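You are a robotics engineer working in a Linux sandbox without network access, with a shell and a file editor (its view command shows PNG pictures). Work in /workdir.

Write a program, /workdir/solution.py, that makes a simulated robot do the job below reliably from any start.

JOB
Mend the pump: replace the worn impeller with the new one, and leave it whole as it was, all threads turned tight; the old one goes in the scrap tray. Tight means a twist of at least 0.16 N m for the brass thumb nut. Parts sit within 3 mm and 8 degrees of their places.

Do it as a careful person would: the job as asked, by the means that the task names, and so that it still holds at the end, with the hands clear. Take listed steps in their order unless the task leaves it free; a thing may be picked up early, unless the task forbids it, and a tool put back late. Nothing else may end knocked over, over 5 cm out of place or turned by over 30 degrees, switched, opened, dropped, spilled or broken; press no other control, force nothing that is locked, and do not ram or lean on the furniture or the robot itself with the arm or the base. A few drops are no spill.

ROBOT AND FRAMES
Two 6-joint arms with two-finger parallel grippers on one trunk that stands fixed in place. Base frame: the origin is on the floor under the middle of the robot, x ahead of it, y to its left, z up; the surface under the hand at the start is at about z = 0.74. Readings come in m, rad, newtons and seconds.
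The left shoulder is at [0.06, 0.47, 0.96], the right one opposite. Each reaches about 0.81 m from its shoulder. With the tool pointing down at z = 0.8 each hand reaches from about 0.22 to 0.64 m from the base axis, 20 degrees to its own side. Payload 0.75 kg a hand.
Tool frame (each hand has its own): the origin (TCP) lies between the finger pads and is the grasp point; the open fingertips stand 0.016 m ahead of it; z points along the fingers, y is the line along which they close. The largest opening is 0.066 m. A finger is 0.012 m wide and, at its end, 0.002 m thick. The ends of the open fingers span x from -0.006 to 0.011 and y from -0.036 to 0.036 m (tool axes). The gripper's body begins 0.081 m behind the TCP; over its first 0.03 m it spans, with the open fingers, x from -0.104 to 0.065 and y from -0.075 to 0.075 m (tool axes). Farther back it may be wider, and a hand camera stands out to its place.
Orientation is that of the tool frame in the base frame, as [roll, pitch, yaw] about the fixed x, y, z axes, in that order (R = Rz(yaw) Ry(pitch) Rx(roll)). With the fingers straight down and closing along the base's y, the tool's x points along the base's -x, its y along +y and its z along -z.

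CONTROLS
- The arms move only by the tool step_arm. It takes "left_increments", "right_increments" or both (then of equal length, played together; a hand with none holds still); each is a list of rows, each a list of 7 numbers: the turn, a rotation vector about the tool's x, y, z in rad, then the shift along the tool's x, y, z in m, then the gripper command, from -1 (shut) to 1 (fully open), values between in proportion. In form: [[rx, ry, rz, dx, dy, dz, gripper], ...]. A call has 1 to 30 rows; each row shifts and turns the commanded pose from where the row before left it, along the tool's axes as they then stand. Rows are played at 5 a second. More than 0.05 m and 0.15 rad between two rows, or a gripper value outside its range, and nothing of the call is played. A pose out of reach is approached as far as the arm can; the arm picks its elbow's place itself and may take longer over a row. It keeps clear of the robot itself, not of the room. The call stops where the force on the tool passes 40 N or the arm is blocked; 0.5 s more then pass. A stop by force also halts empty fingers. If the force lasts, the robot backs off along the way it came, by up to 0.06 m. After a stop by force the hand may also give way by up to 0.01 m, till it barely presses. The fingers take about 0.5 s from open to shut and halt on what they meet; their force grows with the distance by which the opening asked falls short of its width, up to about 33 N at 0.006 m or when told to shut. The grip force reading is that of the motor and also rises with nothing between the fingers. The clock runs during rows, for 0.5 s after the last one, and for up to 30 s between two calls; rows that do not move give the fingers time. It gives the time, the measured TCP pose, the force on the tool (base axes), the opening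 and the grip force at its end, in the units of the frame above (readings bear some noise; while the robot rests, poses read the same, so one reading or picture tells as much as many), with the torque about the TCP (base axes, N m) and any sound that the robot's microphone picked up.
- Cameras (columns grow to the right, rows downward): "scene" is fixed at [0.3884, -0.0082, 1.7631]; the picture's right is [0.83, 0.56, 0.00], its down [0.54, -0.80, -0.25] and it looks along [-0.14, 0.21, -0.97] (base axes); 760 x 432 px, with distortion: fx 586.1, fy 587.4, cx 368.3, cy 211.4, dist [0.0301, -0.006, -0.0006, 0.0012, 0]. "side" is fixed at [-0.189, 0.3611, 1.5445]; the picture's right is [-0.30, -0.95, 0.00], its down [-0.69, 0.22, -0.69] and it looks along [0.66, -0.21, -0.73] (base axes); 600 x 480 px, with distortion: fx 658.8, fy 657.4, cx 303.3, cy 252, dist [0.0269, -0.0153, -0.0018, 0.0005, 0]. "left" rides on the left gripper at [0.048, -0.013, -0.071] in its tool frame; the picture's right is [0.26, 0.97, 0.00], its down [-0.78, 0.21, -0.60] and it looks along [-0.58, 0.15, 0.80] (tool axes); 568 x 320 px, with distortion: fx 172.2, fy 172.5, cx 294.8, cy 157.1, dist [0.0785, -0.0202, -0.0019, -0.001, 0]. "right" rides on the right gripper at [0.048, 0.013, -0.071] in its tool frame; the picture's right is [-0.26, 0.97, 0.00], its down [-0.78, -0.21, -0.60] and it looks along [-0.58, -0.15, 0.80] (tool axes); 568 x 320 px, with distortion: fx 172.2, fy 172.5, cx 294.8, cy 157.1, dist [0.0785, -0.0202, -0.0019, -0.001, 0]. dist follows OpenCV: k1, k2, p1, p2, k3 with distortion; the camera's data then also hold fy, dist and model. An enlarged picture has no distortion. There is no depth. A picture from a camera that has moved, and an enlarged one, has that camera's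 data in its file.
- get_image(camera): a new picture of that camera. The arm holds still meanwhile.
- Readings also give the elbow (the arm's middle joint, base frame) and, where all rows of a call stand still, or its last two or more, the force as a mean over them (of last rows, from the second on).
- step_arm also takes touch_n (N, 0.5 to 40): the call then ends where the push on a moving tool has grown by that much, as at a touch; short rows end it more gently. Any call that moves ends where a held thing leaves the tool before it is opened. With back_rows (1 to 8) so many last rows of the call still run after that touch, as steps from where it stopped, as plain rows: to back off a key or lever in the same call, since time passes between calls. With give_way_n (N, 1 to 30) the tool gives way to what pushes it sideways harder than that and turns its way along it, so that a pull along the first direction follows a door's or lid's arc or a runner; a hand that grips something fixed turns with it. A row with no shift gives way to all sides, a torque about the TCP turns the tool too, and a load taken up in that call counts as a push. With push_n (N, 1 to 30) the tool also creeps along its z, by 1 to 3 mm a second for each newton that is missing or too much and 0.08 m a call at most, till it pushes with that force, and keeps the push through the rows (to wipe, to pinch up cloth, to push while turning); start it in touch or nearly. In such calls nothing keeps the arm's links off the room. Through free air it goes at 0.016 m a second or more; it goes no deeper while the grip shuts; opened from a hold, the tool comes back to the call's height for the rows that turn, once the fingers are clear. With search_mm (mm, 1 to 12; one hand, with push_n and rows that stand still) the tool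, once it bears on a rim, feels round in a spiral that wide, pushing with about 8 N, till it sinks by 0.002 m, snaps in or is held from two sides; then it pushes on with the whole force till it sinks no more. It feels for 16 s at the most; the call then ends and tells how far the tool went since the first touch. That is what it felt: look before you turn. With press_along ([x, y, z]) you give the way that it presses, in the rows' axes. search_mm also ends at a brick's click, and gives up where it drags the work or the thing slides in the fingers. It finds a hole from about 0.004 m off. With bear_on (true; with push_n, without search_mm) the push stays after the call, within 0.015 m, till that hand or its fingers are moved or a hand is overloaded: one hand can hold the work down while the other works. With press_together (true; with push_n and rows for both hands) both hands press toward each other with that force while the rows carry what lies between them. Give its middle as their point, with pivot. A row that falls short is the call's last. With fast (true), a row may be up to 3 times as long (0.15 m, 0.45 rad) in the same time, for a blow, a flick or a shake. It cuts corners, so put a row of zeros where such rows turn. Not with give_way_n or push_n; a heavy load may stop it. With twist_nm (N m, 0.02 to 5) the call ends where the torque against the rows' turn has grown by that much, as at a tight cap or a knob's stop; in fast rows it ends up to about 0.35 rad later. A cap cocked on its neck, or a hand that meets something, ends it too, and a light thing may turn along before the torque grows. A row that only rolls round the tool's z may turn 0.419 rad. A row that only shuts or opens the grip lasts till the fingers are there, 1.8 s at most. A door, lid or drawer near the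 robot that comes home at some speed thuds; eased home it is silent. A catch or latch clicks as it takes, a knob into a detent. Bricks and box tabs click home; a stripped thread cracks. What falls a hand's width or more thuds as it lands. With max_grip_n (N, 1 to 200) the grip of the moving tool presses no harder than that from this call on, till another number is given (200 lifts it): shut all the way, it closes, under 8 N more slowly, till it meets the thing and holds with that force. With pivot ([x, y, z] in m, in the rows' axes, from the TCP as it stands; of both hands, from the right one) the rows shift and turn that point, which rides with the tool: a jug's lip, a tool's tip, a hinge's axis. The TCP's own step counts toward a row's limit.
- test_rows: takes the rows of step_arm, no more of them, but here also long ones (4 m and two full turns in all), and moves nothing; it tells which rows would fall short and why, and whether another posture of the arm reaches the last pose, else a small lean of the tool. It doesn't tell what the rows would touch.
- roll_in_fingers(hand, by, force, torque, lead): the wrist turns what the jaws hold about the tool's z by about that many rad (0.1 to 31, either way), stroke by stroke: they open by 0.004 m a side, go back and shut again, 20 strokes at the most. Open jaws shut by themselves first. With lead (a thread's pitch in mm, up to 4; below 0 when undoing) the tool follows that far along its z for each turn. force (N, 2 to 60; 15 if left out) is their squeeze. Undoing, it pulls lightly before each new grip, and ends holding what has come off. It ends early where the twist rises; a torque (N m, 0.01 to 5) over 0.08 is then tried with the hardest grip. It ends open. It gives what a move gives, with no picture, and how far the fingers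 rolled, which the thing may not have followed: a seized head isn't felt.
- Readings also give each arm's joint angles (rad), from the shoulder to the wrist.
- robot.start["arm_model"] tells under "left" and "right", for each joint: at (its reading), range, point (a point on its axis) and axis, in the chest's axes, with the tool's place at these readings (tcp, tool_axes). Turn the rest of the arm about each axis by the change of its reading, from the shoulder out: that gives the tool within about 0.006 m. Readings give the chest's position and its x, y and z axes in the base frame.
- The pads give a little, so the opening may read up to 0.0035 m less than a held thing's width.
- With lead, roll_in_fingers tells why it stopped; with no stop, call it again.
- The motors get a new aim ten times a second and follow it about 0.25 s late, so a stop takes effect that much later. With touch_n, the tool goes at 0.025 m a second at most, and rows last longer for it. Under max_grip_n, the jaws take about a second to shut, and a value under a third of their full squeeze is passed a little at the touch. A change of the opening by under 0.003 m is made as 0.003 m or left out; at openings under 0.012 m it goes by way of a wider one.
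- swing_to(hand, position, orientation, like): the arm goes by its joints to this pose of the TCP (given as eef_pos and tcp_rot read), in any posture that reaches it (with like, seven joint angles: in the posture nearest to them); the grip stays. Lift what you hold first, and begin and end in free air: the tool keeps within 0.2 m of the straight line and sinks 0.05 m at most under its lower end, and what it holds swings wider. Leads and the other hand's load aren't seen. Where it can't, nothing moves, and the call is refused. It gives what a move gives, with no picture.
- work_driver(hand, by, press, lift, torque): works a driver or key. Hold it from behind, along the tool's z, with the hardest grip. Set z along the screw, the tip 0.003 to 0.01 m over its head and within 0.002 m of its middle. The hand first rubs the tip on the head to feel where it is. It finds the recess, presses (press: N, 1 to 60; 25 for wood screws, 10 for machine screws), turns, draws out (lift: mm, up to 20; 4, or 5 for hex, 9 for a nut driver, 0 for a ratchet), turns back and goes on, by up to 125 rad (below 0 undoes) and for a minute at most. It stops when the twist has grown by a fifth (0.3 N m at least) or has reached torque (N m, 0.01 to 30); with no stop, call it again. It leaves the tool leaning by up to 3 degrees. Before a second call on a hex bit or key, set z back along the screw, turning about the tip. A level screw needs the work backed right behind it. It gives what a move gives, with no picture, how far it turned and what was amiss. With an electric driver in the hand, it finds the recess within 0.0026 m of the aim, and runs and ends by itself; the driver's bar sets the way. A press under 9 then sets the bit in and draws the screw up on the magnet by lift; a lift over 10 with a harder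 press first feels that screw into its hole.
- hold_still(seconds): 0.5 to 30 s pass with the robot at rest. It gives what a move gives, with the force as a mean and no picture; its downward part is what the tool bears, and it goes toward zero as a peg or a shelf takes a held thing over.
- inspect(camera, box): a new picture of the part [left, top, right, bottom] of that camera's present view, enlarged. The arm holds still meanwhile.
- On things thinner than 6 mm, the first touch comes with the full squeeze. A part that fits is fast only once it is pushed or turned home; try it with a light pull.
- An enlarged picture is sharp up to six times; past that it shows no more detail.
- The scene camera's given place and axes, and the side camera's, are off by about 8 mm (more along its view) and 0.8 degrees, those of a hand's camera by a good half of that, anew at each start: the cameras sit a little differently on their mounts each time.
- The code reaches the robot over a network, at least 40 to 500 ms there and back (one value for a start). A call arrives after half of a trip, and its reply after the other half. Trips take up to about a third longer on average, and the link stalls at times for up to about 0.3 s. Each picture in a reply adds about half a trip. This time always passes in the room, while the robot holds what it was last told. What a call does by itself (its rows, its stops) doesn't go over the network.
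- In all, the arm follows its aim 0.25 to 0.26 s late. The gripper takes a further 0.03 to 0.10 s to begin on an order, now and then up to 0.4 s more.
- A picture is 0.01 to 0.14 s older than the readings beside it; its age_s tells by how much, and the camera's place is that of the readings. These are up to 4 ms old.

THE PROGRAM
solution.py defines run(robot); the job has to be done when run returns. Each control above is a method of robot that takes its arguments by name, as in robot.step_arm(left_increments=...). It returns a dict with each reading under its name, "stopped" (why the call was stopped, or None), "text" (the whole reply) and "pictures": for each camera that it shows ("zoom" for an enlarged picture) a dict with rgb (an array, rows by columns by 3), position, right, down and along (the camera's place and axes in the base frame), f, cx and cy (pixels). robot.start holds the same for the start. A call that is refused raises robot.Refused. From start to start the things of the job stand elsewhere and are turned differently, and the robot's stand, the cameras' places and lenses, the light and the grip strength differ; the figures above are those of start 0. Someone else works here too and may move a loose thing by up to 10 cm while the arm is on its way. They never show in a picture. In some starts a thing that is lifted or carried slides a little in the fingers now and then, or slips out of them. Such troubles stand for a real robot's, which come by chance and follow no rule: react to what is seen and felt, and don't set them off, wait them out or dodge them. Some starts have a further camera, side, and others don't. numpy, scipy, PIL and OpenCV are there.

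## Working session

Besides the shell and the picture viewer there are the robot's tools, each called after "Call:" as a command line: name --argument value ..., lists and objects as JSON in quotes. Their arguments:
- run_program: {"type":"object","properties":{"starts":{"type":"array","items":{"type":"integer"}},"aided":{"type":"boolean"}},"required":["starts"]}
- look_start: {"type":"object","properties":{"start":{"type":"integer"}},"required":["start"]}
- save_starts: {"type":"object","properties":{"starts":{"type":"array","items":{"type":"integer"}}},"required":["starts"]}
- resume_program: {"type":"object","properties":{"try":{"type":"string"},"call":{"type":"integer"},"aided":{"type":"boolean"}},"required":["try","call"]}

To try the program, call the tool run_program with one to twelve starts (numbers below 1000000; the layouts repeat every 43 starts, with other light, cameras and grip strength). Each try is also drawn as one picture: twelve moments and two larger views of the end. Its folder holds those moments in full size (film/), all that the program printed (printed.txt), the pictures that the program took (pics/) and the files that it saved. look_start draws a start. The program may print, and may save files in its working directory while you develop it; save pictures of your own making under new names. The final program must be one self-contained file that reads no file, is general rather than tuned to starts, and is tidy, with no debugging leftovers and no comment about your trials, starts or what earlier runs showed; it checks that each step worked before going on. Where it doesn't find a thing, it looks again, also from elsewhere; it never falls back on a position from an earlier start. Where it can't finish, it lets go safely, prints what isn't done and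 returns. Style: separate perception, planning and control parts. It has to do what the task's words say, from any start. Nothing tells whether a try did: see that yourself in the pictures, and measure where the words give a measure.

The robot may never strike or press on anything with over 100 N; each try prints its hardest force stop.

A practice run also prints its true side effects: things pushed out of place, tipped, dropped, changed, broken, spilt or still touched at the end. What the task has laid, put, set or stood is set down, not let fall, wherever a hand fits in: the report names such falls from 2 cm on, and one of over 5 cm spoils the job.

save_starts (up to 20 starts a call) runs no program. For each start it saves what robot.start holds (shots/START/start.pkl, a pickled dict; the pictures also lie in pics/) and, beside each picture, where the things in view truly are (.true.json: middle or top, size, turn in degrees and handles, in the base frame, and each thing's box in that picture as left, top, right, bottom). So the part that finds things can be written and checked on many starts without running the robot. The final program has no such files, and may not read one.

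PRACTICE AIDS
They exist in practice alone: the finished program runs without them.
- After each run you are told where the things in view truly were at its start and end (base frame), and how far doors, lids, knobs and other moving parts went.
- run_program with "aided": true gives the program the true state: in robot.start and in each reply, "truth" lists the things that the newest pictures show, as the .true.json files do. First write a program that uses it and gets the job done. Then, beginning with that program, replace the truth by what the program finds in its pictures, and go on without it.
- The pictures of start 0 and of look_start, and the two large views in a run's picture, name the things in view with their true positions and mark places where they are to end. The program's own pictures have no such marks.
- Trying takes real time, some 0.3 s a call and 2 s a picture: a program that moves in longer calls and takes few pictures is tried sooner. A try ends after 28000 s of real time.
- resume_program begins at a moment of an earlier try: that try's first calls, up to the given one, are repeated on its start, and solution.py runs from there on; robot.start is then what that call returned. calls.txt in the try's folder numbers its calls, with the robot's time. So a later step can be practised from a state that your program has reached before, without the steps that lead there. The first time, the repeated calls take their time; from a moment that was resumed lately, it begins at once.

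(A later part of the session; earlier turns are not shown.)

Call:
run_program --starts '[5,4,21,13,8,43,29,0,2,11,12,15]' --aided true

```text
start 5: the program ran to its end; ended at 4477 s after 2394 calls; force stops 0; side effects: none; picture: runs/026_start5/film.png
truly, at the start (base frame, m): new impeller middle [0.455, 0.153, 0.754], turned 44.0 degrees; black pump cover middle [0.424, 0.0, 0.872], turned -90.0 degrees; brass thumb nut middle [0.481, 0.0, 0.868], turned -90.0 degrees; brass thumb nut middle [0.407, 0.047, 0.868], turned -90.0 degrees; brass thumb nut middle [0.407, -0.047, 0.868], turned -90.0 degrees; worn impeller middle [0.429, 0.0, 0.861], turned -90.0 degrees; pump scrap top [0.439, -0.3, 0.744], turned -90.0 degrees; scrap tray middle [0.439, -0.3, 0.757], turned -90.0 degrees
truly, at the end (base frame, m): new impeller middle [0.429, 0.0, 0.861], turned 90.0 degrees; black pump cover middle [0.423, 0.0, 0.872], turned -90.0 degrees; brass thumb nut middle [0.481, 0.0, 0.868], turned 109.0 degrees; brass thumb nut middle [0.407, 0.047, 0.868], turned -159.0 degrees; brass thumb nut middle [0.407, -0.047, 0.868], turned 112.0 degrees; worn impeller middle [0.442, -0.297, 0.758], turned -91.0 degrees; pump scrap top [0.439, -0.3, 0.744], turned -90.0 degrees; scrap tray middle [0.439, -0.3, 0.757], turned -90.0 degrees
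The pump is mended, and the worn impeller lies in the scrap tray.
calls 2394 cpu 125

start 4: the program ran to its end; ended at 3329 s after 1882 calls; force stops 0; side effects: none; picture: runs/026_start4/film.png
truly, at the start (base frame, m): new impeller middle [0.28, 0.141, 0.754], turned 60.0 degrees; black pump cover middle [0.374, 0.0, 0.872], turned -90.0 degrees; brass thumb nut middle [0.431, 0.0, 0.868], turned -90.0 degrees; brass thumb nut middle [0.357, 0.047, 0.868], turned -90.0 degrees; brass thumb nut middle [0.357, -0.047, 0.868], turned -90.0 degrees; worn impeller middle [0.379, 0.0, 0.861], turned -90.0 degrees; pump scrap top [0.389, -0.3, 0.744], turned -90.0 degrees; scrap tray middle [0.389, -0.3, 0.757], turned -90.0 degrees; spa pump leaflet middle [0.704, -0.12, 0.873], turned -93.0 degrees
truly, at the end (base frame, m): new impeller middle [0.379, 0.0, 0.861], turned 90.0 degrees; black pump cover middle [0.374, -0.001, 0.872], turned -90.0 degrees; brass thumb nut middle [0.431, 0.0, 0.868], turned 110.0 degrees; brass thumb nut middle [0.357, 0.047, 0.868], turned -138.0 degrees; brass thumb nut middle [0.357, -0.047, 0.868], turned 169.0 degrees; worn impeller middle [0.391, -0.299, 0.758], turned -106.0 degrees; pump scrap top [0.389, -0.3, 0.744], turned -90.0 degrees; scrap tray middle [0.389, -0.3, 0.757], turned -90.0 degrees
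The pump is mended, and the worn impeller lies in the scrap tray.
calls 1882 cpu 144

start 21: the program ran to its end; ended at 3350 s after 1767 calls; force stops 0; side effects: none; picture: runs/026_start21/film.png
truly, at the start (base frame, m): new impeller middle [0.229, 0.04, 0.754], turned 165.0 degrees; black pump cover middle [0.374, 0.0, 0.872], turned -90.0 degrees; brass thumb nut middle [0.431, 0.0, 0.868], turned -90.0 degrees; brass thumb nut middle [0.357, 0.047, 0.868], turned -90.0 degrees; brass thumb nut middle [0.357, -0.047, 0.868], turned -90.0 degrees; worn impeller middle [0.379, 0.0, 0.861], turned -90.0 degrees; pump scrap top [0.389, -0.3, 0.744], turned -90.0 degrees; scrap tray middle [0.389, -0.3, 0.757], turned -90.0 degrees; spa pump leaflet middle [0.63, 0.056, 0.873], turned -85.0 degrees
truly, at the end (base frame, m): new impeller middle [0.379, 0.0, 0.861], turned -91.0 degrees; black pump cover middle [0.374, -0.001, 0.872], turned -90.0 degrees; brass thumb nut middle [0.431, 0.0, 0.868], turned 119.0 degrees; brass thumb nut middle [0.357, 0.047, 0.868], turned -124.0 degrees; brass thumb nut middle [0.357, -0.047, 0.868], turned -173.0 degrees; worn impeller middle [0.392, -0.299, 0.758], turned -91.0 degrees; pump scrap top [0.389, -0.3, 0.744], turned -90.0 degrees; scrap tray middle [0.389, -0.3, 0.757], turned -90.0 degrees
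The pump is mended, and the worn impeller lies in the scrap tray.
calls 1767 cpu 126

start 13: the program ran to its end; ended at 3046 s after 1608 calls; force stops 0; side effects: none; picture: runs/026_start13/film.png
truly, at the start (base frame, m): new impeller middle [0.523, 0.397, 0.754], turned -116.0 degrees; black pump cover middle [0.424, 0.15, 0.872], turned -90.0 degrees; brass thumb nut middle [0.481, 0.15, 0.868], turned -90.0 degrees; brass thumb nut middle [0.407, 0.197, 0.868], turned -90.0 degrees; brass thumb nut middle [0.407, 0.103, 0.868], turned -90.0 degrees; worn impeller middle [0.429, 0.15, 0.861], turned -90.0 degrees; pump scrap top [0.439, -0.15, 0.744], turned -90.0 degrees; scrap tray middle [0.439, -0.15, 0.757], turned -90.0 degrees
truly, at the end (base frame, m): new impeller middle [0.429, 0.15, 0.861], turned -91.0 degrees; black pump cover middle [0.425, 0.149, 0.872], turned -90.0 degrees; brass thumb nut middle [0.481, 0.15, 0.868], turned 171.0 degrees; brass thumb nut middle [0.407, 0.197, 0.868], turned 149.0 degrees; brass thumb nut middle [0.407, 0.103, 0.868], turned -120.0 degrees; worn impeller middle [0.441, -0.149, 0.758], turned -166.0 degrees; pump scrap top [0.439, -0.15, 0.744], turned -90.0 degrees
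The pump is mended, and the worn impeller lies in the scrap tray.
calls 1608 cpu 183

start 8: the program ran to its end; ended at 2690 s after 1280 calls; force stops 0; side effects: none; picture: runs/026_start8/film.png
truly, at the start (base frame, m): new impeller middle [0.523, 0.222, 0.754], turned -151.0 degrees; black pump cover middle [0.374, 0.15, 0.872], turned -90.0 degrees; brass thumb nut middle [0.431, 0.15, 0.868], turned -90.0 degrees; brass thumb nut middle [0.357, 0.197, 0.868], turned -90.0 degrees; brass thumb nut middle [0.357, 0.103, 0.868], turned -90.0 degrees; worn impeller middle [0.379, 0.15, 0.861], turned -90.0 degrees; pump scrap top [0.389, -0.15, 0.744], turned -90.0 degrees; scrap tray middle [0.389, -0.15, 0.757], turned -90.0 degrees
truly, at the end (base frame, m): new impeller middle [0.379, 0.15, 0.861], turned -91.0 degrees; black pump cover middle [0.374, 0.15, 0.872], turned -90.0 degrees; brass thumb nut middle [0.431, 0.15, 0.868], turned -172.0 degrees; brass thumb nut middle [0.357, 0.197, 0.868], turned -131.0 degrees; brass thumb nut middle [0.357, 0.103, 0.868], turned -143.0 degrees; worn impeller middle [0.393, -0.149, 0.758], turned -165.0 degrees; pump scrap top [0.389, -0.15, 0.744], turned -90.0 degrees
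The pump is mended, and the worn impeller lies in the scrap tray.
calls 1280 cpu 119

start 43: the program ran to its end; ended at 3005 s after 1536 calls; force stops 0; side effects: none; picture: runs/026_start43/film.png
truly, at the start (base frame, m): new impeller middle [0.358, 0.352, 0.754], turned -27.0 degrees; black pump cover middle [0.265, 0.265, 0.872], turned -45.0 degrees; brass thumb nut middle [0.305, 0.305, 0.868], turned -45.0 degrees; brass thumb nut middle [0.219, 0.286, 0.868], turned -45.0 degrees; brass thumb nut middle [0.286, 0.219, 0.868], turned -45.0 degrees; worn impeller middle [0.268, 0.268, 0.861], turned -45.0 degrees; pump scrap top [0.487, 0.063, 0.744], turned -45.0 degrees; scrap tray middle [0.487, 0.063, 0.757], turned -45.0 degrees; spa pump leaflet middle [0.53, 0.416, 0.873], turned -51.0 degrees
truly, at the end (base frame, m): new impeller middle [0.268, 0.268, 0.861], turned 44.0 degrees; black pump cover middle [0.265, 0.265, 0.872], turned -45.0 degrees; brass thumb nut middle [0.305, 0.305, 0.868], turned -127.0 degrees; brass thumb nut middle [0.219, 0.286, 0.868], turned -112.0 degrees; brass thumb nut middle [0.286, 0.219, 0.868], turned -104.0 degrees; worn impeller middle [0.486, 0.063, 0.758], turned -135.0 degrees; pump scrap top [0.487, 0.063, 0.744], turned -45.0 degrees; spa pump leaflet middle [0.53, 0.416, 0.873], turned -51.0 degrees
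The pump is mended, and the worn impeller lies in the scrap tray.
calls 1536 cpu 170

start 29: the program ran to its end; ended at 3716 s after 1811 calls; force stops 0; side effects: none; picture: runs/026_start29/film.png
truly, at the start (base frame, m): new impeller middle [0.261, -0.04, 0.754], turned -145.0 degrees; black pump cover middle [0.374, -0.05, 0.872], turned -90.0 degrees; brass thumb nut middle [0.431, -0.05, 0.868], turned -90.0 degrees; brass thumb nut middle [0.357, -0.003, 0.868], turned -90.0 degrees; brass thumb nut middle [0.357, -0.097, 0.868], turned -90.0 degrees; worn impeller middle [0.379, -0.05, 0.861], turned -90.0 degrees; pump scrap top [0.389, -0.35, 0.744], turned -90.0 degrees; scrap tray middle [0.389, -0.35, 0.757], turned -90.0 degrees
truly, at the end (base frame, m): new impeller middle [0.379, -0.05, 0.861], turned 180.0 degrees; black pump cover middle [0.374, -0.051, 0.872], turned -89.0 degrees; brass thumb nut middle [0.431, -0.05, 0.868], turned 99.0 degrees; brass thumb nut middle [0.357, -0.003, 0.868], turned 112.0 degrees; brass thumb nut middle [0.357, -0.097, 0.868], turned -128.0 degrees; worn impeller middle [0.39, -0.348, 0.758], turned -151.0 degrees; pump scrap top [0.389, -0.35, 0.744], turned -90.0 degrees; scrap tray middle [0.389, -0.35, 0.757], turned -90.0 degrees
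The pump is mended, and the worn impeller lies in the scrap tray.
calls 1811 cpu 169

start 0: the program ran to its end; ended at 3257 s after 1459 calls; force stops 0; side effects: none; picture: runs/026_start0/film.png
truly, at the start (base frame, m): new impeller middle [0.358, 0.352, 0.754], turned -27.0 degrees; black pump cover middle [0.265, 0.265, 0.872], turned -45.0 degrees; brass thumb nut middle [0.305, 0.305, 0.868], turned -45.0 degrees; brass thumb nut middle [0.219, 0.286, 0.868], turned -45.0 degrees; brass thumb nut middle [0.286, 0.219, 0.868], turned -45.0 degrees; worn impeller middle [0.268, 0.268, 0.861], turned -45.0 degrees; pump scrap top [0.487, 0.063, 0.744], turned -45.0 degrees; spa pump leaflet middle [0.53, 0.417, 0.873], turned -51.0 degrees; scrap tray middle [0.487, 0.063, 0.757], turned -45.0 degrees
truly, at the end (base frame, m): new impeller middle [0.267, 0.268, 0.861], turned 45.0 degrees; black pump cover middle [0.264, 0.265, 0.872], turned -45.0 degrees; brass thumb nut middle [0.305, 0.305, 0.868], turned -103.0 degrees; brass thumb nut middle [0.219, 0.286, 0.868], turned -153.0 degrees; brass thumb nut middle [0.286, 0.219, 0.868], turned -98.0 degrees; worn impeller middle [0.49, 0.06, 0.758], turned -135.0 degrees; pump scrap top [0.487, 0.063, 0.744], turned -45.0 degrees; spa pump leaflet middle [0.53, 0.417, 0.873], turned -51.0 degrees
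The pump is mended, and the worn impeller lies in the scrap tray.
calls 1459 cpu 116

start 2: the program ran to its end; ended at 2703 s after 1488 calls; force stops 0; side effects: none; picture: runs/026_start2/film.png
truly, at the start (base frame, m): new impeller middle [0.493, -0.055, 0.754], turned 81.0 degrees; black pump cover middle [0.424, 0.1, 0.872], turned -90.0 degrees; brass thumb nut middle [0.481, 0.1, 0.868], turned -90.0 degrees; brass thumb nut middle [0.407, 0.147, 0.868], turned -90.0 degrees; brass thumb nut middle [0.407, 0.053, 0.868], turned -90.0 degrees; worn impeller middle [0.429, 0.1, 0.861], turned -90.0 degrees; pump scrap top [0.439, -0.2, 0.744], turned -90.0 degrees; spa pump leaflet middle [0.623, 0.225, 0.873], turned -87.0 degrees; scrap tray middle [0.439, -0.2, 0.757], turned -90.0 degrees
truly, at the end (base frame, m): new impeller middle [0.429, 0.099, 0.861], turned 90.0 degrees; black pump cover middle [0.425, 0.099, 0.872], turned -90.0 degrees; brass thumb nut middle [0.481, 0.1, 0.868], turned 107.0 degrees; brass thumb nut middle [0.407, 0.147, 0.868], turned -44.0 degrees; brass thumb nut middle [0.407, 0.053, 0.868], turned -161.0 degrees; worn impeller middle [0.443, -0.2, 0.758], turned -165.0 degrees; pump scrap top [0.439, -0.2, 0.744], turned -90.0 degrees
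The pump is mended, and the worn impeller lies in the scrap tray.
calls 1488 cpu 118

start 11: the program ran to its end; ended at 3418 s after 1611 calls; force stops 0; side effects: none; picture: runs/026_start11/film.png
truly, at the start (base frame, m): new impeller middle [0.464, 0.134, 0.754], turned 166.0 degrees; black pump cover middle [0.374, 0.0, 0.872], turned -90.0 degrees; brass thumb nut middle [0.431, 0.0, 0.868], turned -90.0 degrees; brass thumb nut middle [0.357, 0.047, 0.868], turned -90.0 degrees; brass thumb nut middle [0.357, -0.047, 0.868], turned -90.0 degrees; worn impeller middle [0.379, 0.0, 0.861], turned -90.0 degrees; pump scrap top [0.389, -0.3, 0.744], turned -90.0 degrees; scrap tray middle [0.389, -0.3, 0.757], turned -90.0 degrees
truly, at the end (base frame, m): new impeller middle [0.379, 0.0, 0.861], turned -180.0 degrees; black pump cover middle [0.374, 0.0, 0.872], turned -89.0 degrees; brass thumb nut middle [0.431, 0.0, 0.868], turned 63.0 degrees; brass thumb nut middle [0.357, 0.047, 0.868], turned -130.0 degrees; brass thumb nut middle [0.357, -0.047, 0.868], turned -124.0 degrees; worn impeller middle [0.391, -0.299, 0.758], turned -120.0 degrees; pump scrap top [0.389, -0.3, 0.744], turned -90.0 degrees; scrap tray middle [0.389, -0.3, 0.757], turned -90.0 degrees
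The pump is mended, and the worn impeller lies in the scrap tray.
calls 1611 cpu 121

start 12: the program ran to its end; ended at 3527 s after 1545 calls; force stops 0; side effects: none; picture: runs/026_start12/film.png
truly, at the start (base frame, m): new impeller middle [0.428, 0.276, 0.754], turned 87.0 degrees; black pump cover middle [0.374, 0.05, 0.872], turned -90.0 degrees; brass thumb nut middle [0.431, 0.05, 0.868], turned -90.0 degrees; brass thumb nut middle [0.357, 0.097, 0.868], turned -90.0 degrees; brass thumb nut middle [0.357, 0.003, 0.868], turned -90.0 degrees; worn impeller middle [0.379, 0.05, 0.861], turned -90.0 degrees; pump scrap top [0.389, -0.25, 0.744], turned -90.0 degrees; scrap tray middle [0.389, -0.25, 0.757], turned -90.0 degrees; spa pump leaflet middle [0.593, 0.114, 0.873], turned -91.0 degrees
truly, at the end (base frame, m): new impeller middle [0.379, 0.05, 0.861], turned -1.0 degrees; black pump cover middle [0.374, 0.05, 0.872], turned -89.0 degrees; brass thumb nut middle [0.431, 0.05, 0.868], turned 136.0 degrees; brass thumb nut middle [0.357, 0.097, 0.868], turned -134.0 degrees; brass thumb nut middle [0.357, 0.003, 0.868], turned 139.0 degrees; worn impeller middle [0.393, -0.248, 0.758], turned -166.0 degrees; pump scrap top [0.389, -0.25, 0.744], turned -90.0 degrees; scrap tray middle [0.389, -0.25, 0.757], turned -90.0 degrees
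The pump is mended, and the worn impeller lies in the scrap tray.
calls 1545 cpu 119

start 15: the program ran to its end; ended at 3698 s after 1719 calls; force stops 0; side effects: none; picture: runs/026_start15/film.png
truly, at the start (base frame, m): new impeller middle [0.398, 0.283, 0.754], turned 23.0 degrees; black pump cover middle [0.374, 0.05, 0.872], turned -90.0 degrees; brass thumb nut middle [0.431, 0.05, 0.868], turned -90.0 degrees; brass thumb nut middle [0.357, 0.097, 0.868], turned -90.0 degrees; brass thumb nut middle [0.357, 0.003, 0.868], turned -90.0 degrees; worn impeller middle [0.379, 0.05, 0.861], turned -90.0 degrees; pump scrap top [0.389, -0.25, 0.744], turned -90.0 degrees; scrap tray middle [0.389, -0.25, 0.757], turned -90.0 degrees; spa pump leaflet middle [0.645, -0.016, 0.873], turned -82.0 degrees
truly, at the end (base frame, m): new impeller middle [0.379, 0.05, 0.861], turned -6.0 degrees; black pump cover middle [0.373, 0.05, 0.872], turned -90.0 degrees; brass thumb nut middle [0.431, 0.05, 0.868], turned 157.0 degrees; brass thumb nut middle [0.357, 0.097, 0.868], turned 113.0 degrees; brass thumb nut middle [0.357, 0.003, 0.868], turned 122.0 degrees; worn impeller middle [0.39, -0.248, 0.758], turned -91.0 degrees; pump scrap top [0.389, -0.25, 0.744], turned -90.0 degrees; scrap tray middle [0.389, -0.25, 0.757], turned -90.0 degrees
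The pump is mended, and the worn impeller lies in the scrap tray.
calls 1719 cpu 121
```

```bash
cd /workdir; ls; wc -l src/*.py; ls tools; ls -d */ | head -50
```

```text
old
pics
runs
shots
solution.py
src
start0
tmp
tools
  177 src/arm.py
   74 src/find.py
  261 src/fit.py
  116 src/geom.py
  541 src/job.py
  120 src/kin.py
  167 src/parts.py
  314 src/plan.py
  150 src/see.py
  126 src/world.py
 2046 total
build.py
bundle.py
debug.py
ev.py
explib.py
fits.py
kin.py
lg.py
mk.sh
mkexp.sh
mont.py
moved.py
plot.py
resume.py
showlog.py
stowed.py
sub.py
tight.py
truth.py
vis.py
old/
pics/
runs/
shots/
src/
start0/
tmp/
tools/
```

```bash
cd /workdir; cat src/job.py
```

```text
from arm import *

# ---------------------------------------------------------------------------
# Control: getting about. One arm works while the other one waits.
# ---------------------------------------------------------------------------

HOVER = 45 * MM


class Pilot:
    def __init__(self, planner):
        self.planner, self.arms = planner, list(planner.arms)
        self.active = self.bound_for = None

    def clear_the_view(self):
        """Take both hands from where they start, high over the table, to where they wait."""
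        for arm in self.arms:
            arm.go(sweep(arm.joints, arm.chain.inverse(stowed(arm))))

    def travel(self, arm, goal, room=20 * MM):
        if self.active not in (None, arm):
            self.stow()
        self.active, self.bound_for = arm, goal
        path = self.planner.route(arm, goal, room) or self.planner.route(arm, goal, room / 2)
        if path is None:
            raise Mishap("there is no clear way")
        arm.go(path)

    def hover(self, arm, tool):
        self.travel(arm, raised(tool, HOVER))

    def stow(self):
        if self.active is not None:
            self.travel(self.active, stowed(self.active))
            self.active = None

    def viewpoints(self, target, distances, count, room=25 * MM, arms=None):
        """Take the hands, one after the other, to places from which they see the target; yields the arm at each."""
        for arm in sorted(arms or self.planner.arms, key=lambda arm: arm is not self.active):
            for tool in self.planner.outlooks(arm, target, distances, count, room):
                try:
                    self.travel(arm, tool, room)
                except Mishap:
                    self.back_off()
                else:
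                    yield arm

    def back_off(self):
        """After a mishap: note where it was, free the fingers unless they carry something, and draw straight up."""
        arm = self.active
        if arm is None:
            return
        arm.setbacks.append(arm.calibration.joints(self.bound_for))
        arm.relax()
        if arm.load is not None and not arm.grips():
            arm.load.missing = True
        if arm.load is None or arm.load.missing:
            arm.let_go()
        rise = min(30 * MM, ceiling(arm, arm.pose) - arm.pose[2, 3])
        arm.follow(arm.calibration.line(arm.pose, raised(arm.pose, rise), 0.008), free=False)


# ---------------------------------------------------------------------------
# Control: looking, to get to know the scene and the arms and to find things
# ---------------------------------------------------------------------------


class Scout:
    def __init__(self, pilot, cameras):
        self.pilot, self.cameras = pilot, cameras
        self.planner, self.world = pilot.planner, pilot.planner.world

    def survey(self):
        world = self.world
        self.pilot.clear_the_view()
        self.survey_pump()
        for thing, camera in itertools.product((world.leaflet, world.tray, world.new), self.cameras):
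            if thing.pose is None:
                fit = seek(camera, world, thing, world.table[:3, 3], 0.5)
                thing.pose = fit and levelled(fit.pose)
        maps = [map_table(camera.look(), world.table[:3, 3]) for camera in self.cameras]
        world.cells, world.room = maps[0][0], np.max([room for _, room in maps], axis=0)

    def survey_pump(self):
        """Find the pump, and put right the given places of the fixed cameras by it."""
        anchored = []
        for camera in self.cameras * 2:
            seen = None if camera in anchored else find_pump(camera, self.world, 0.06 if anchored else 0.42)
            if seen is not None:
                if not anchored:
                    self.world.place_pump(seen[:2, 3], yaw_of(seen))
                camera.correction = self.world.pump @ inverse(seen) @ camera.correction
                anchored.append(camera)
        if not anchored:
            raise Mishap("the pump is not to be seen")
        self.cameras = anchored

    def calibrate_arms(self):
        calibrated = [arm for arm in self.pilot.arms if self.calibrate(arm)]
        if not calibrated:
            raise Mishap("neither hand's camera sees the pump")
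        self.planner.arms = calibrated
        for thing in (self.world.tray, self.world.new):
            thing.missing = thing.pose is None

    def calibrate(self, arm):
        """Find the camera's place on the hand from the fingers, then the arm's errors from views of the pump."""
        pump = self.world.pump[:3, 3]
        self.find_mount(arm)
        afar = self.pilot.viewpoints(pump, (0.17, 0.2, 0.24), 3, 45 * MM, [arm])
        if not any(self.sight_pump(arm, 45 * MM) for _ in afar):
            return False
        for _ in self.pilot.viewpoints(pump, (0.12, 0.15, 0.19), 6, 30 * MM, [arm]):
            self.sight_pump(arm, 25 * MM)
        return len(arm.calibration.sightings) > 3

    @staticmethod
    def find_mount(arm):
        views, shapes = [], []
        for opening in mm(20, 44, 66):
            arm.open(opening)
            views.append(arm.look(apply(arm.pose, mm((0, -52, 15), (0, 52, 15), (15, 0, -15), (-10, 0, 20)))))
            views[-1].pose, views[-1].blinds = np.eye(4), []
            shapes.append(finger_shape(arm.opening))
        fit = fit_shape(views, shapes, inverse(arm.read_mount), [4 * MM] * 3 + [0.6 * DEG] * 3, 24)
        if fit.support > GOOD_SUPPORT:
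            arm.calibration.set_mount(inverse(fit.pose))

    def sight_pump(self, arm, reach):
        pump = self.world.pump
        view = arm.look(ball(pump[:3, 3] + UP * 0.01, 0.06 + reach))
        fit = best([fit_near(view, self.world.landmark(), [pump], [8 * MM] * 3 + [4 * DEG] * 3, reach)], SURE_SUPPORT)
        if fit:
            arm.calibration.add_sighting(view.joints, pump, inverse(view.pose) @ fit.pose, fit.information)
        return fit is not None

    def look_at_shaft(self):
        for arm in self.pilot.viewpoints(self.world.pump[:3, 3], (0.09, 0.13), 2):
            shaft = measure_shaft(arm, self.world)
            if shaft is not None:
                self.world.shaft = shaft
                return
        raise Mishap("the bare shaft is not to be seen")

    def locate(self, arm, thing, reach=0.0, turn=0.0):
        """Measure a thing anew with the hand's camera."""
        fit = measure(arm, self.world, thing, thing.pose, reach, turn)
        if fit is None:
            thing.missing = True
            raise Mishap(f"the {thing.name} is not where it was")
        thing.pose = thing.aligned(levelled(fit.pose), thing.pose)

    def find(self, thing):
        fit = next(filter(None, self.glances(thing)), None)
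        if fit is None:
            raise Impasse(f"the {thing.name} is not to be found")
        thing.pose, thing.missing = levelled(fit.pose), False

    def glances(self, thing):
        """Look for a thing on its peg, then on the table round its last place, then farther off: a fit or None each."""
        world = self.world
        if world.on_pump(thing.pose):
            seat = apply(world.pump, thing.seat[:3, 3])
            guess = pose_of(seat + UP * 9 * MM, rot_z(yaw_of(thing.pose)))
            for arm in self.pilot.viewpoints(thing.middle(guess), (0.07, 0.1, 0.13), 2):
                yield measure(arm, world, thing, guess, 13 * MM, 10 * DEG, UPRIGHT)
        last = world.table[:3, 3] if thing.pose is None else np.r_[thing.pose[:2, 3], TABLE_LEVEL]
        for places in ([last], [last + polar(0.25, heading) for heading in YAWS[::4]]):
            self.pilot.stow()
            for place, camera in itertools.product(places, self.cameras):
                yield seek(camera, world, thing, place, 0.15)
            for place in places:
                for arm in self.pilot.viewpoints(place, (0.16, 0.2, 0.24), 1):
                    yield seek(arm, world, thing, place, 0.15)


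# ---------------------------------------------------------------------------
# Control: picking up and putting down
# ---------------------------------------------------------------------------

CONTACT_FORCE = 13.0


class Carrier:
    def __init__(self, scout):
        self.scout, self.pilot, self.planner, self.world = scout, scout.pilot, scout.planner, scout.world

    def bring(self, part, park=False):
        """Bring a part to its goal, by way of the table if need be; or just park it on the table."""
        for _ in range(8):
            if not self.world.on_pump(part.pose) if park else self.planner.is_home(part):
                return
            fallen = isinstance(part, Nut) and not stands(part.pose)
            carry = self.planner.righting(part) if fallen else self.planner.carry(part, park)
            if carry is None:
                part.missing = True
                raise Mishap(f"the {part.name} is out of reach")
            if self.pick(part, carry):
                self.deliver(carry)
        raise Mishap(f"the {part.name} does not get to its place")

    def pick(self, part, carry):
        """Grip a part and lift it; False if it doesn't stand as the plan took it to."""
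        arm, believed = carry.arm, part.pose
        arm.make_ready(carry.width)
        self.pilot.hover(arm, part.pose @ carry.grasp)
        self.scout.locate(arm, part, 18 * MM, np.pi)
        if not is_near(believed, part.pose, 8 * MM, 8 * DEG):
            return False
        self.come_down(arm, part, carry.grasp)
        self.grip(arm, part)
        arm.take(part)
        start = arm.pose
        stopped = arm.follow(arm.calibration.line(start, raised(start, 12 * MM), 4 * MM), free=False)
        if stopped or not arm.grips() or arm.pose[2, 3] < start[2, 3] + 5 * MM:
            part.missing = True
            raise Mishap(f"the {part.name} did not come along")
        arm.move(raised(start, 35 * MM), 0.008, free=False)
        self.check_hold(arm)
        return True

    def come_down(self, arm, part, grasp):
        """From above a part, bring the open fingers round it."""
        for height, tolerance in ((18 * MM, 1.2 * MM), (0, 0.7 * MM)):
            tool = raised(part.pose @ grasp, height)
            arm.move(tool, 0.02 if height else 0.005)
            if arm.upthrust > CONTACT_FORCE + 5:
                raise Mishap("the fingers met something")
            arm.settle(tool, tolerance, 1.5 * tolerance)
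        self.scout.locate(arm, part)
        if not is_near(arm.pose, part.pose @ grasp, 1.5 * MM, np.pi):
            arm.settle(part.pose @ grasp, 0.7 * MM)

    @staticmethod
    def grip(arm, part):
        arm.shut()
        if not arm.grips():
            part.missing = True
            raise Mishap(f"the fingers missed the {part.name}")

    def check_hold(self, arm):
        hold = measure_hold(arm, self.world)
        if hold is not None:
            arm.hold = hold

    def deliver(self, carry):
        """Take the held part where the plan says; if the way it sits in the fingers rules that out, put it by."""
        arm, part, pose = carry.arm, carry.arm.load, None
        if carry.direct:
            goal, ways = self.planner.goal_of(part)
            pose = self.planner.landing(arm, [turned(goal, turn) for turn in YAWS[::len(YAWS) // ways]])
        elif carry.spot is not None:
            pose = self.planner.landing(arm, [turned(carry.spot, turn) for turn in YAWS[[0, 1, -1]]])
        if pose is None:
            self.put_by(arm)
        elif not carry.direct:
            self.set_down(arm, pose)
        elif part is self.world.worn:
            self.lay_in_tray(arm, pose)
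        else:
            self.slide_on(arm, pose)

    def put_by(self, arm):
        self.check_hold(arm)
        pose = self.planner.any_spot(arm)
        if pose is None:
            raise Mishap(f"there is no room for the {arm.load.name}")
        self.set_down(arm, pose)

    def lay_in_tray(self, arm, pose):
        self.pilot.travel(arm, raised(pose, 75 * MM) @ inverse(arm.hold))
        self.scout.locate(arm, self.world.tray, 18 * MM, 10 * DEG)
        goal, _ = self.planner.goal_of(arm.load)
        self.set_down(arm, pose_of(goal[:3, 3], pose[:3, :3]))

    def set_down(self, arm, pose):
        self.pilot.travel(arm, raised(pose, 30 * MM) @ inverse(arm.hold))
        self.check_hold(arm)
        tool = raised(pose, 7 * MM) @ inverse(arm.hold)
        arm.move(tool, 0.008)
        arm.settle(tool, 2 * MM, 2 * MM)
        if self.lower(arm, pose) > 5 * MM:
            raise Mishap("something is in the way")
        self.release(arm, arm.load)

    def slide_on(self, arm, pose):
        """Line the held part up over its peg by the hand's camera, and slide it down."""
        world, part, pump = self.world, arm.load, self.world.pump
        seat = inverse(pump) @ pose
        above = raised(seat, part.peg_top + 2 * MM - seat[2, 3])
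        self.pilot.travel(arm, raised(pump @ above, 22 * MM) @ inverse(arm.hold))
        self.check_hold(arm)
        arm.move(raised(pump @ above, 3 * MM) @ inverse(arm.hold), 0.008)
        for _ in range(3):
            for _ in range(3):
                arm.settle(pump @ above @ inverse(arm.hold), 0.4 * MM, 0.8 * MM)
                self.check_hold(arm)
                seen = measure_pump(arm, world)
                pump = pump if seen is None else seen
                miss = twist_between(pump @ above, arm.pose @ arm.hold)
                if length(miss[:2]) < 0.45 * MM and length(miss[3:]) < 1.2 * DEG:
                    break
            if self.lower(arm, pump @ seat) < 3 * MM:
                self.release(arm, part)
                return
            arm.move(raised(pump @ above, 1 * MM) @ inverse(arm.hold), 0.005, free=False)
        raise Mishap(f"the {part.name} does not slide on")

    @staticmethod
    def lower(arm, pose):
        """Lower the held part until something bears it; how far above this pose it then is."""
        tool = pose @ inverse(arm.hold)
        for height in np.arange(arm.pose[2, 3] - tool[2, 3] - 2 * MM, -5 * MM, -2 * MM):
            arm.move(raised(tool, height), free=False)
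            if arm.upthrust > CONTACT_FORCE:
                break
        return arm.pose[2, 3] - tool[2, 3]

    def release(self, arm, part):
        """Let go of a part where it is, draw back, and see how it stands."""
        arm.relax()
        arm.let_go()
        arm.move(raised(arm.pose, 35 * MM), 0.008)
        self.scout.locate(arm, part, 6 * MM if stands(part.pose) else 18 * MM)


# ---------------------------------------------------------------------------
# Control: turning the nuts, in strokes round their axes
# ---------------------------------------------------------------------------

PITCH = 1.25 * MM
FLAT = 45 * DEG
SEATED_TWIST, TIGHT_TWIST, AMPLE_TWIST = 0.15, 0.28, 0.38
LOOK_EVERY = 10.0


class Turner:
    def __init__(self, carrier):
        self.carrier, self.scout, self.pilot = carrier, carrier.scout, carrier.pilot
        self.planner, self.world = carrier.planner, carrier.world

    def rise_of(self, nut):
        return (inverse(self.world.pump @ nut.seat) @ nut.pose)[2, 3]

    def reach(self, nut, way):
        """Bring the open fingers round a nut, at the start of a stroke that turns it this way."""
        stroke = self.planner.stroke(nut)
        if stroke is None:
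            raise Impasse(f"the {nut.name} is out of reach")
        nut.pose = pose_of(nut.pose[:3, 3])
        grasp = grasp_of(nut, stroke.lean, stroke.low if way > 0 else stroke.high)
        stroke.arm.make_ready(nut.grip_width)
        self.pilot.hover(stroke.arm, nut.pose @ grasp)
        self.scout.locate(stroke.arm, nut, 6 * MM)
        self.carrier.come_down(stroke.arm, nut, grasp)
        return stroke

    @staticmethod
    def swing_open(stroke, nut, heading, to):
        """Let go of the nut and swing the open fingers to another heading."""
        arm = stroke.arm
        arm.relax()
        arm.let_go()
        arm.go(arm.arc(nut.pose @ grasp_of(nut, stroke.lean, heading), nut.pose[:3, 3], to - heading))
        arm.settle(nut.pose @ grasp_of(nut, stroke.lean, to), 0.9 * MM, 1.2 * MM)

    def feel_flats(self, stroke, nut, way):
        """Grip a nut at three headings; the openings tell at which one near the stroke's start its flats lie."""
        start = heading = stroke.low if way > 0 else stroke.high
        turns, widths = np.arange(3) * FLAT / 3, []
        for turn in turns:
            if turn:
                self.swing_open(stroke, nut, heading, start + way * turn)
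            self.carrier.grip(stroke.arm, nut)
            heading = start + way * turn
            widths.append(stroke.arm.opening)
        flats = start + way * ((np.angle(-np.dot(widths, np.exp(8j * turns))) / 8 + 0.1) % FLAT - 0.1)
        self.swing_open(stroke, nut, heading, flats)
        return flats

    def unscrew(self, nut):
        """Undo a nut till it should rest loose on its stud; at least by a turn and a half."""
        stroke = self.reach(nut, 1)
        arm, begin = stroke.arm, self.feel_flats(stroke, nut, 1)
        nut.turns_on_stud, unseen = max(nut.turns_on_stud, 1.5), 0.0
        while True:
            self.carrier.grip(arm, nut)
            angle = stroke.high - begin
            rise = np.clip(LOOSE_RISE - self.rise_of(nut), 0, PITCH * angle / (2 * np.pi))
            arm.go(arm.arc(arm.pose, nut.pose[:3, 3], angle, rise), free=False)
            nut.pose, begin, unseen = raised(nut.pose, rise), stroke.low, unseen + angle
            nut.turns_on_stud -= angle / (2 * np.pi)
            if nut.turns_on_stud <= 0:
                break
            self.swing_open(stroke, nut, stroke.high, stroke.low)
            if unseen > LOOK_EVERY:
                self.scout.locate(arm, nut)
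                unseen = 0.0
        self.carrier.release(arm, nut)

    def run_down(self, nut):
        """Turn a nut down its stud till it resists."""
        stroke = self.reach(nut, -1)
        arm, angle = stroke.arm, stroke.high - stroke.low
        turned_by = unseen = 0.0
        while turned_by < 9 * 2 * np.pi:
            self.carrier.grip(arm, nut)
            start, sink = arm.pose, np.clip(self.rise_of(nut), 0, PITCH * angle / (2 * np.pi))
            stopped = arm.follow(arm.arc(start, nut.pose[:3, 3], -angle, -sink), False, twist_nm=SEATED_TWIST)
            gone = (yaw_of(start @ inverse(arm.pose)) + 0.2) % (2 * np.pi) - 0.2 if stopped else angle
            nut.pose = raised(nut.pose, -sink * gone / angle)
            if (stopped or arm.twist > 1.5 * SEATED_TWIST) and self.rise_of(nut) < 2 * MM:
                self.carrier.release(arm, nut)
                return
            self.swing_open(stroke, nut, stroke.high - gone, stroke.high)
            turned_by, unseen = turned_by + max(gone, FLAT), unseen + gone
            if stopped or unseen > LOOK_EVERY:
                self.scout.locate(arm, nut)
                unseen = 0.0
        raise Mishap(f"the {nut.name} does not run down")

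    def tighten(self, nut):
        """Turn a nut on by its flats, in small steps; True once its twist is high enough."""
        stroke = self.reach(nut, -1)
        arm, begin, most = stroke.arm, self.feel_flats(stroke, nut, -1), 0.0
        for _ in range(3):
            self.carrier.grip(arm, nut)
            start, lead, narrowest, before = arm.pose, arm.aim - arm.joints, arm.opening, 0.0
            for heading in np.arange(begin - 0.04, stroke.low - 0.15, -0.04)[:24]:
                arm.play([arm.arc(start, nut.pose[:3, 3], heading - begin)[-1] + lead] * 3)
                most = max(most, (before + arm.twist) / 2 / np.cos(stroke.lean))
                before, narrowest = arm.twist, min(narrowest, arm.opening)
                if most > AMPLE_TWIST or arm.opening > narrowest + 0.7 * MM:
                    break
            if most > TIGHT_TWIST:
                break
            begin = stroke.high + 0.1 - (stroke.high + 0.1 - heading) % FLAT
            self.swing_open(stroke, nut, heading, begin)
        self.carrier.release(arm, nut)
        return most > TIGHT_TWIST and self.rise_of(nut) < 2 * MM


# ---------------------------------------------------------------------------
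# Control: the job. Each step can be taken up again from whatever state a mishap leaves.
# ---------------------------------------------------------------------------

ATTEMPTS = 7


class Job:
    def __init__(self, robot):
        self.robot, self.world = robot, World()
        self.planner = Planner(self.world, [Arm(robot, side) for side in ("left", "right")])
        self.pilot = Pilot(self.planner)
        cameras = [FixedCamera(robot, name) for name in ("scene", "side") if name in robot.start["pictures"]]
        self.scout = Scout(self.pilot, cameras)
        self.carrier = Carrier(self.scout)
        self.turner = Turner(self.carrier)

    def steps(self):
        world, bring = self.world, self.carrier.bring
        return [
            ("look over the table", self.scout.survey),
            ("calibrate the arms", self.scout.calibrate_arms),
            ("choose a place for the cover", self.planner.keep_room_for_cover),
            *[(f"take off the {nut.name}", partial(self.take_off, nut)) for nut in world.nuts],
            ("take off the cover", partial(bring, world.cover, park=True)),
            ("lay the worn impeller in the tray", partial(bring, world.worn)),
            ("look at the shaft", self.scout.look_at_shaft),
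            ("fit the new impeller", partial(bring, world.new)),
            ("fit the cover", partial(bring, world.cover)),
            *[(f"screw on the {nut.name}", partial(self.screw_on, nut)) for nut in world.nuts],
            *[(f"{what} the {nut.name}", partial(self.make_tight, nut))
              for what in ("tighten", "retighten") for nut in world.nuts],
            ("check the tray", self.check_tray),
            ("take the hands clear", self.pilot.stow),
        ]

    def take_off(self, nut):
        if self.world.on_pump(nut.pose):
            self.turner.unscrew(nut)
            self.carrier.bring(nut, park=True)

    def screw_on(self, nut):
        self.carrier.bring(nut)
        self.turner.run_down(nut)

    def make_tight(self, nut):
        if not (self.planner.is_home(nut) and self.turner.tighten(nut)):
            self.screw_on(nut)
            if not self.turner.tighten(nut):
                raise Mishap(f"the {nut.name} does not get tight")

    def check_tray(self):
        for thing in (self.world.tray, self.world.worn):
            self.scout.find(thing)
        self.carrier.bring(self.world.worn)

    def empty_hands(self):
        for arm in self.pilot.arms:
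            if arm.load is not None:
                self.carrier.put_by(arm)

    def insist(self, step):
        """Do a step. After a mishap back off, find what has gone missing, empty the hands and try again."""
        for arm in self.pilot.arms:
            arm.setbacks.clear()
        for _ in range(ATTEMPTS):
            try:
                for thing in self.world.things:
                    if thing.missing:
                        self.scout.find(thing)
                self.empty_hands()
                step()
                return
            except (Mishap, self.robot.Refused) as mishap:
                reason = str(mishap)
                self.pilot.back_off()
        raise Impasse(reason)

    def withdraw(self):
        """Put down whatever is held, and take the hands clear."""
        for action in (self.pilot.back_off, self.empty_hands, self.pilot.back_off, self.pilot.stow):
            with suppress(Mishap, self.robot.Refused):
                action()

    def do(self):
        steps = self.steps()
        while steps:
            try:
                self.insist(steps[0][1])
            except Impasse as impasse:
                self.withdraw()
                print(f"Stopped, because {impasse}. Not done: {'; '.join(name for name, _ in steps)}.")
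                return
            steps.pop(0)
        print("The pump is mended, and the worn impeller lies in the scrap tray.")


def run(robot):
    Job(robot).do()
```

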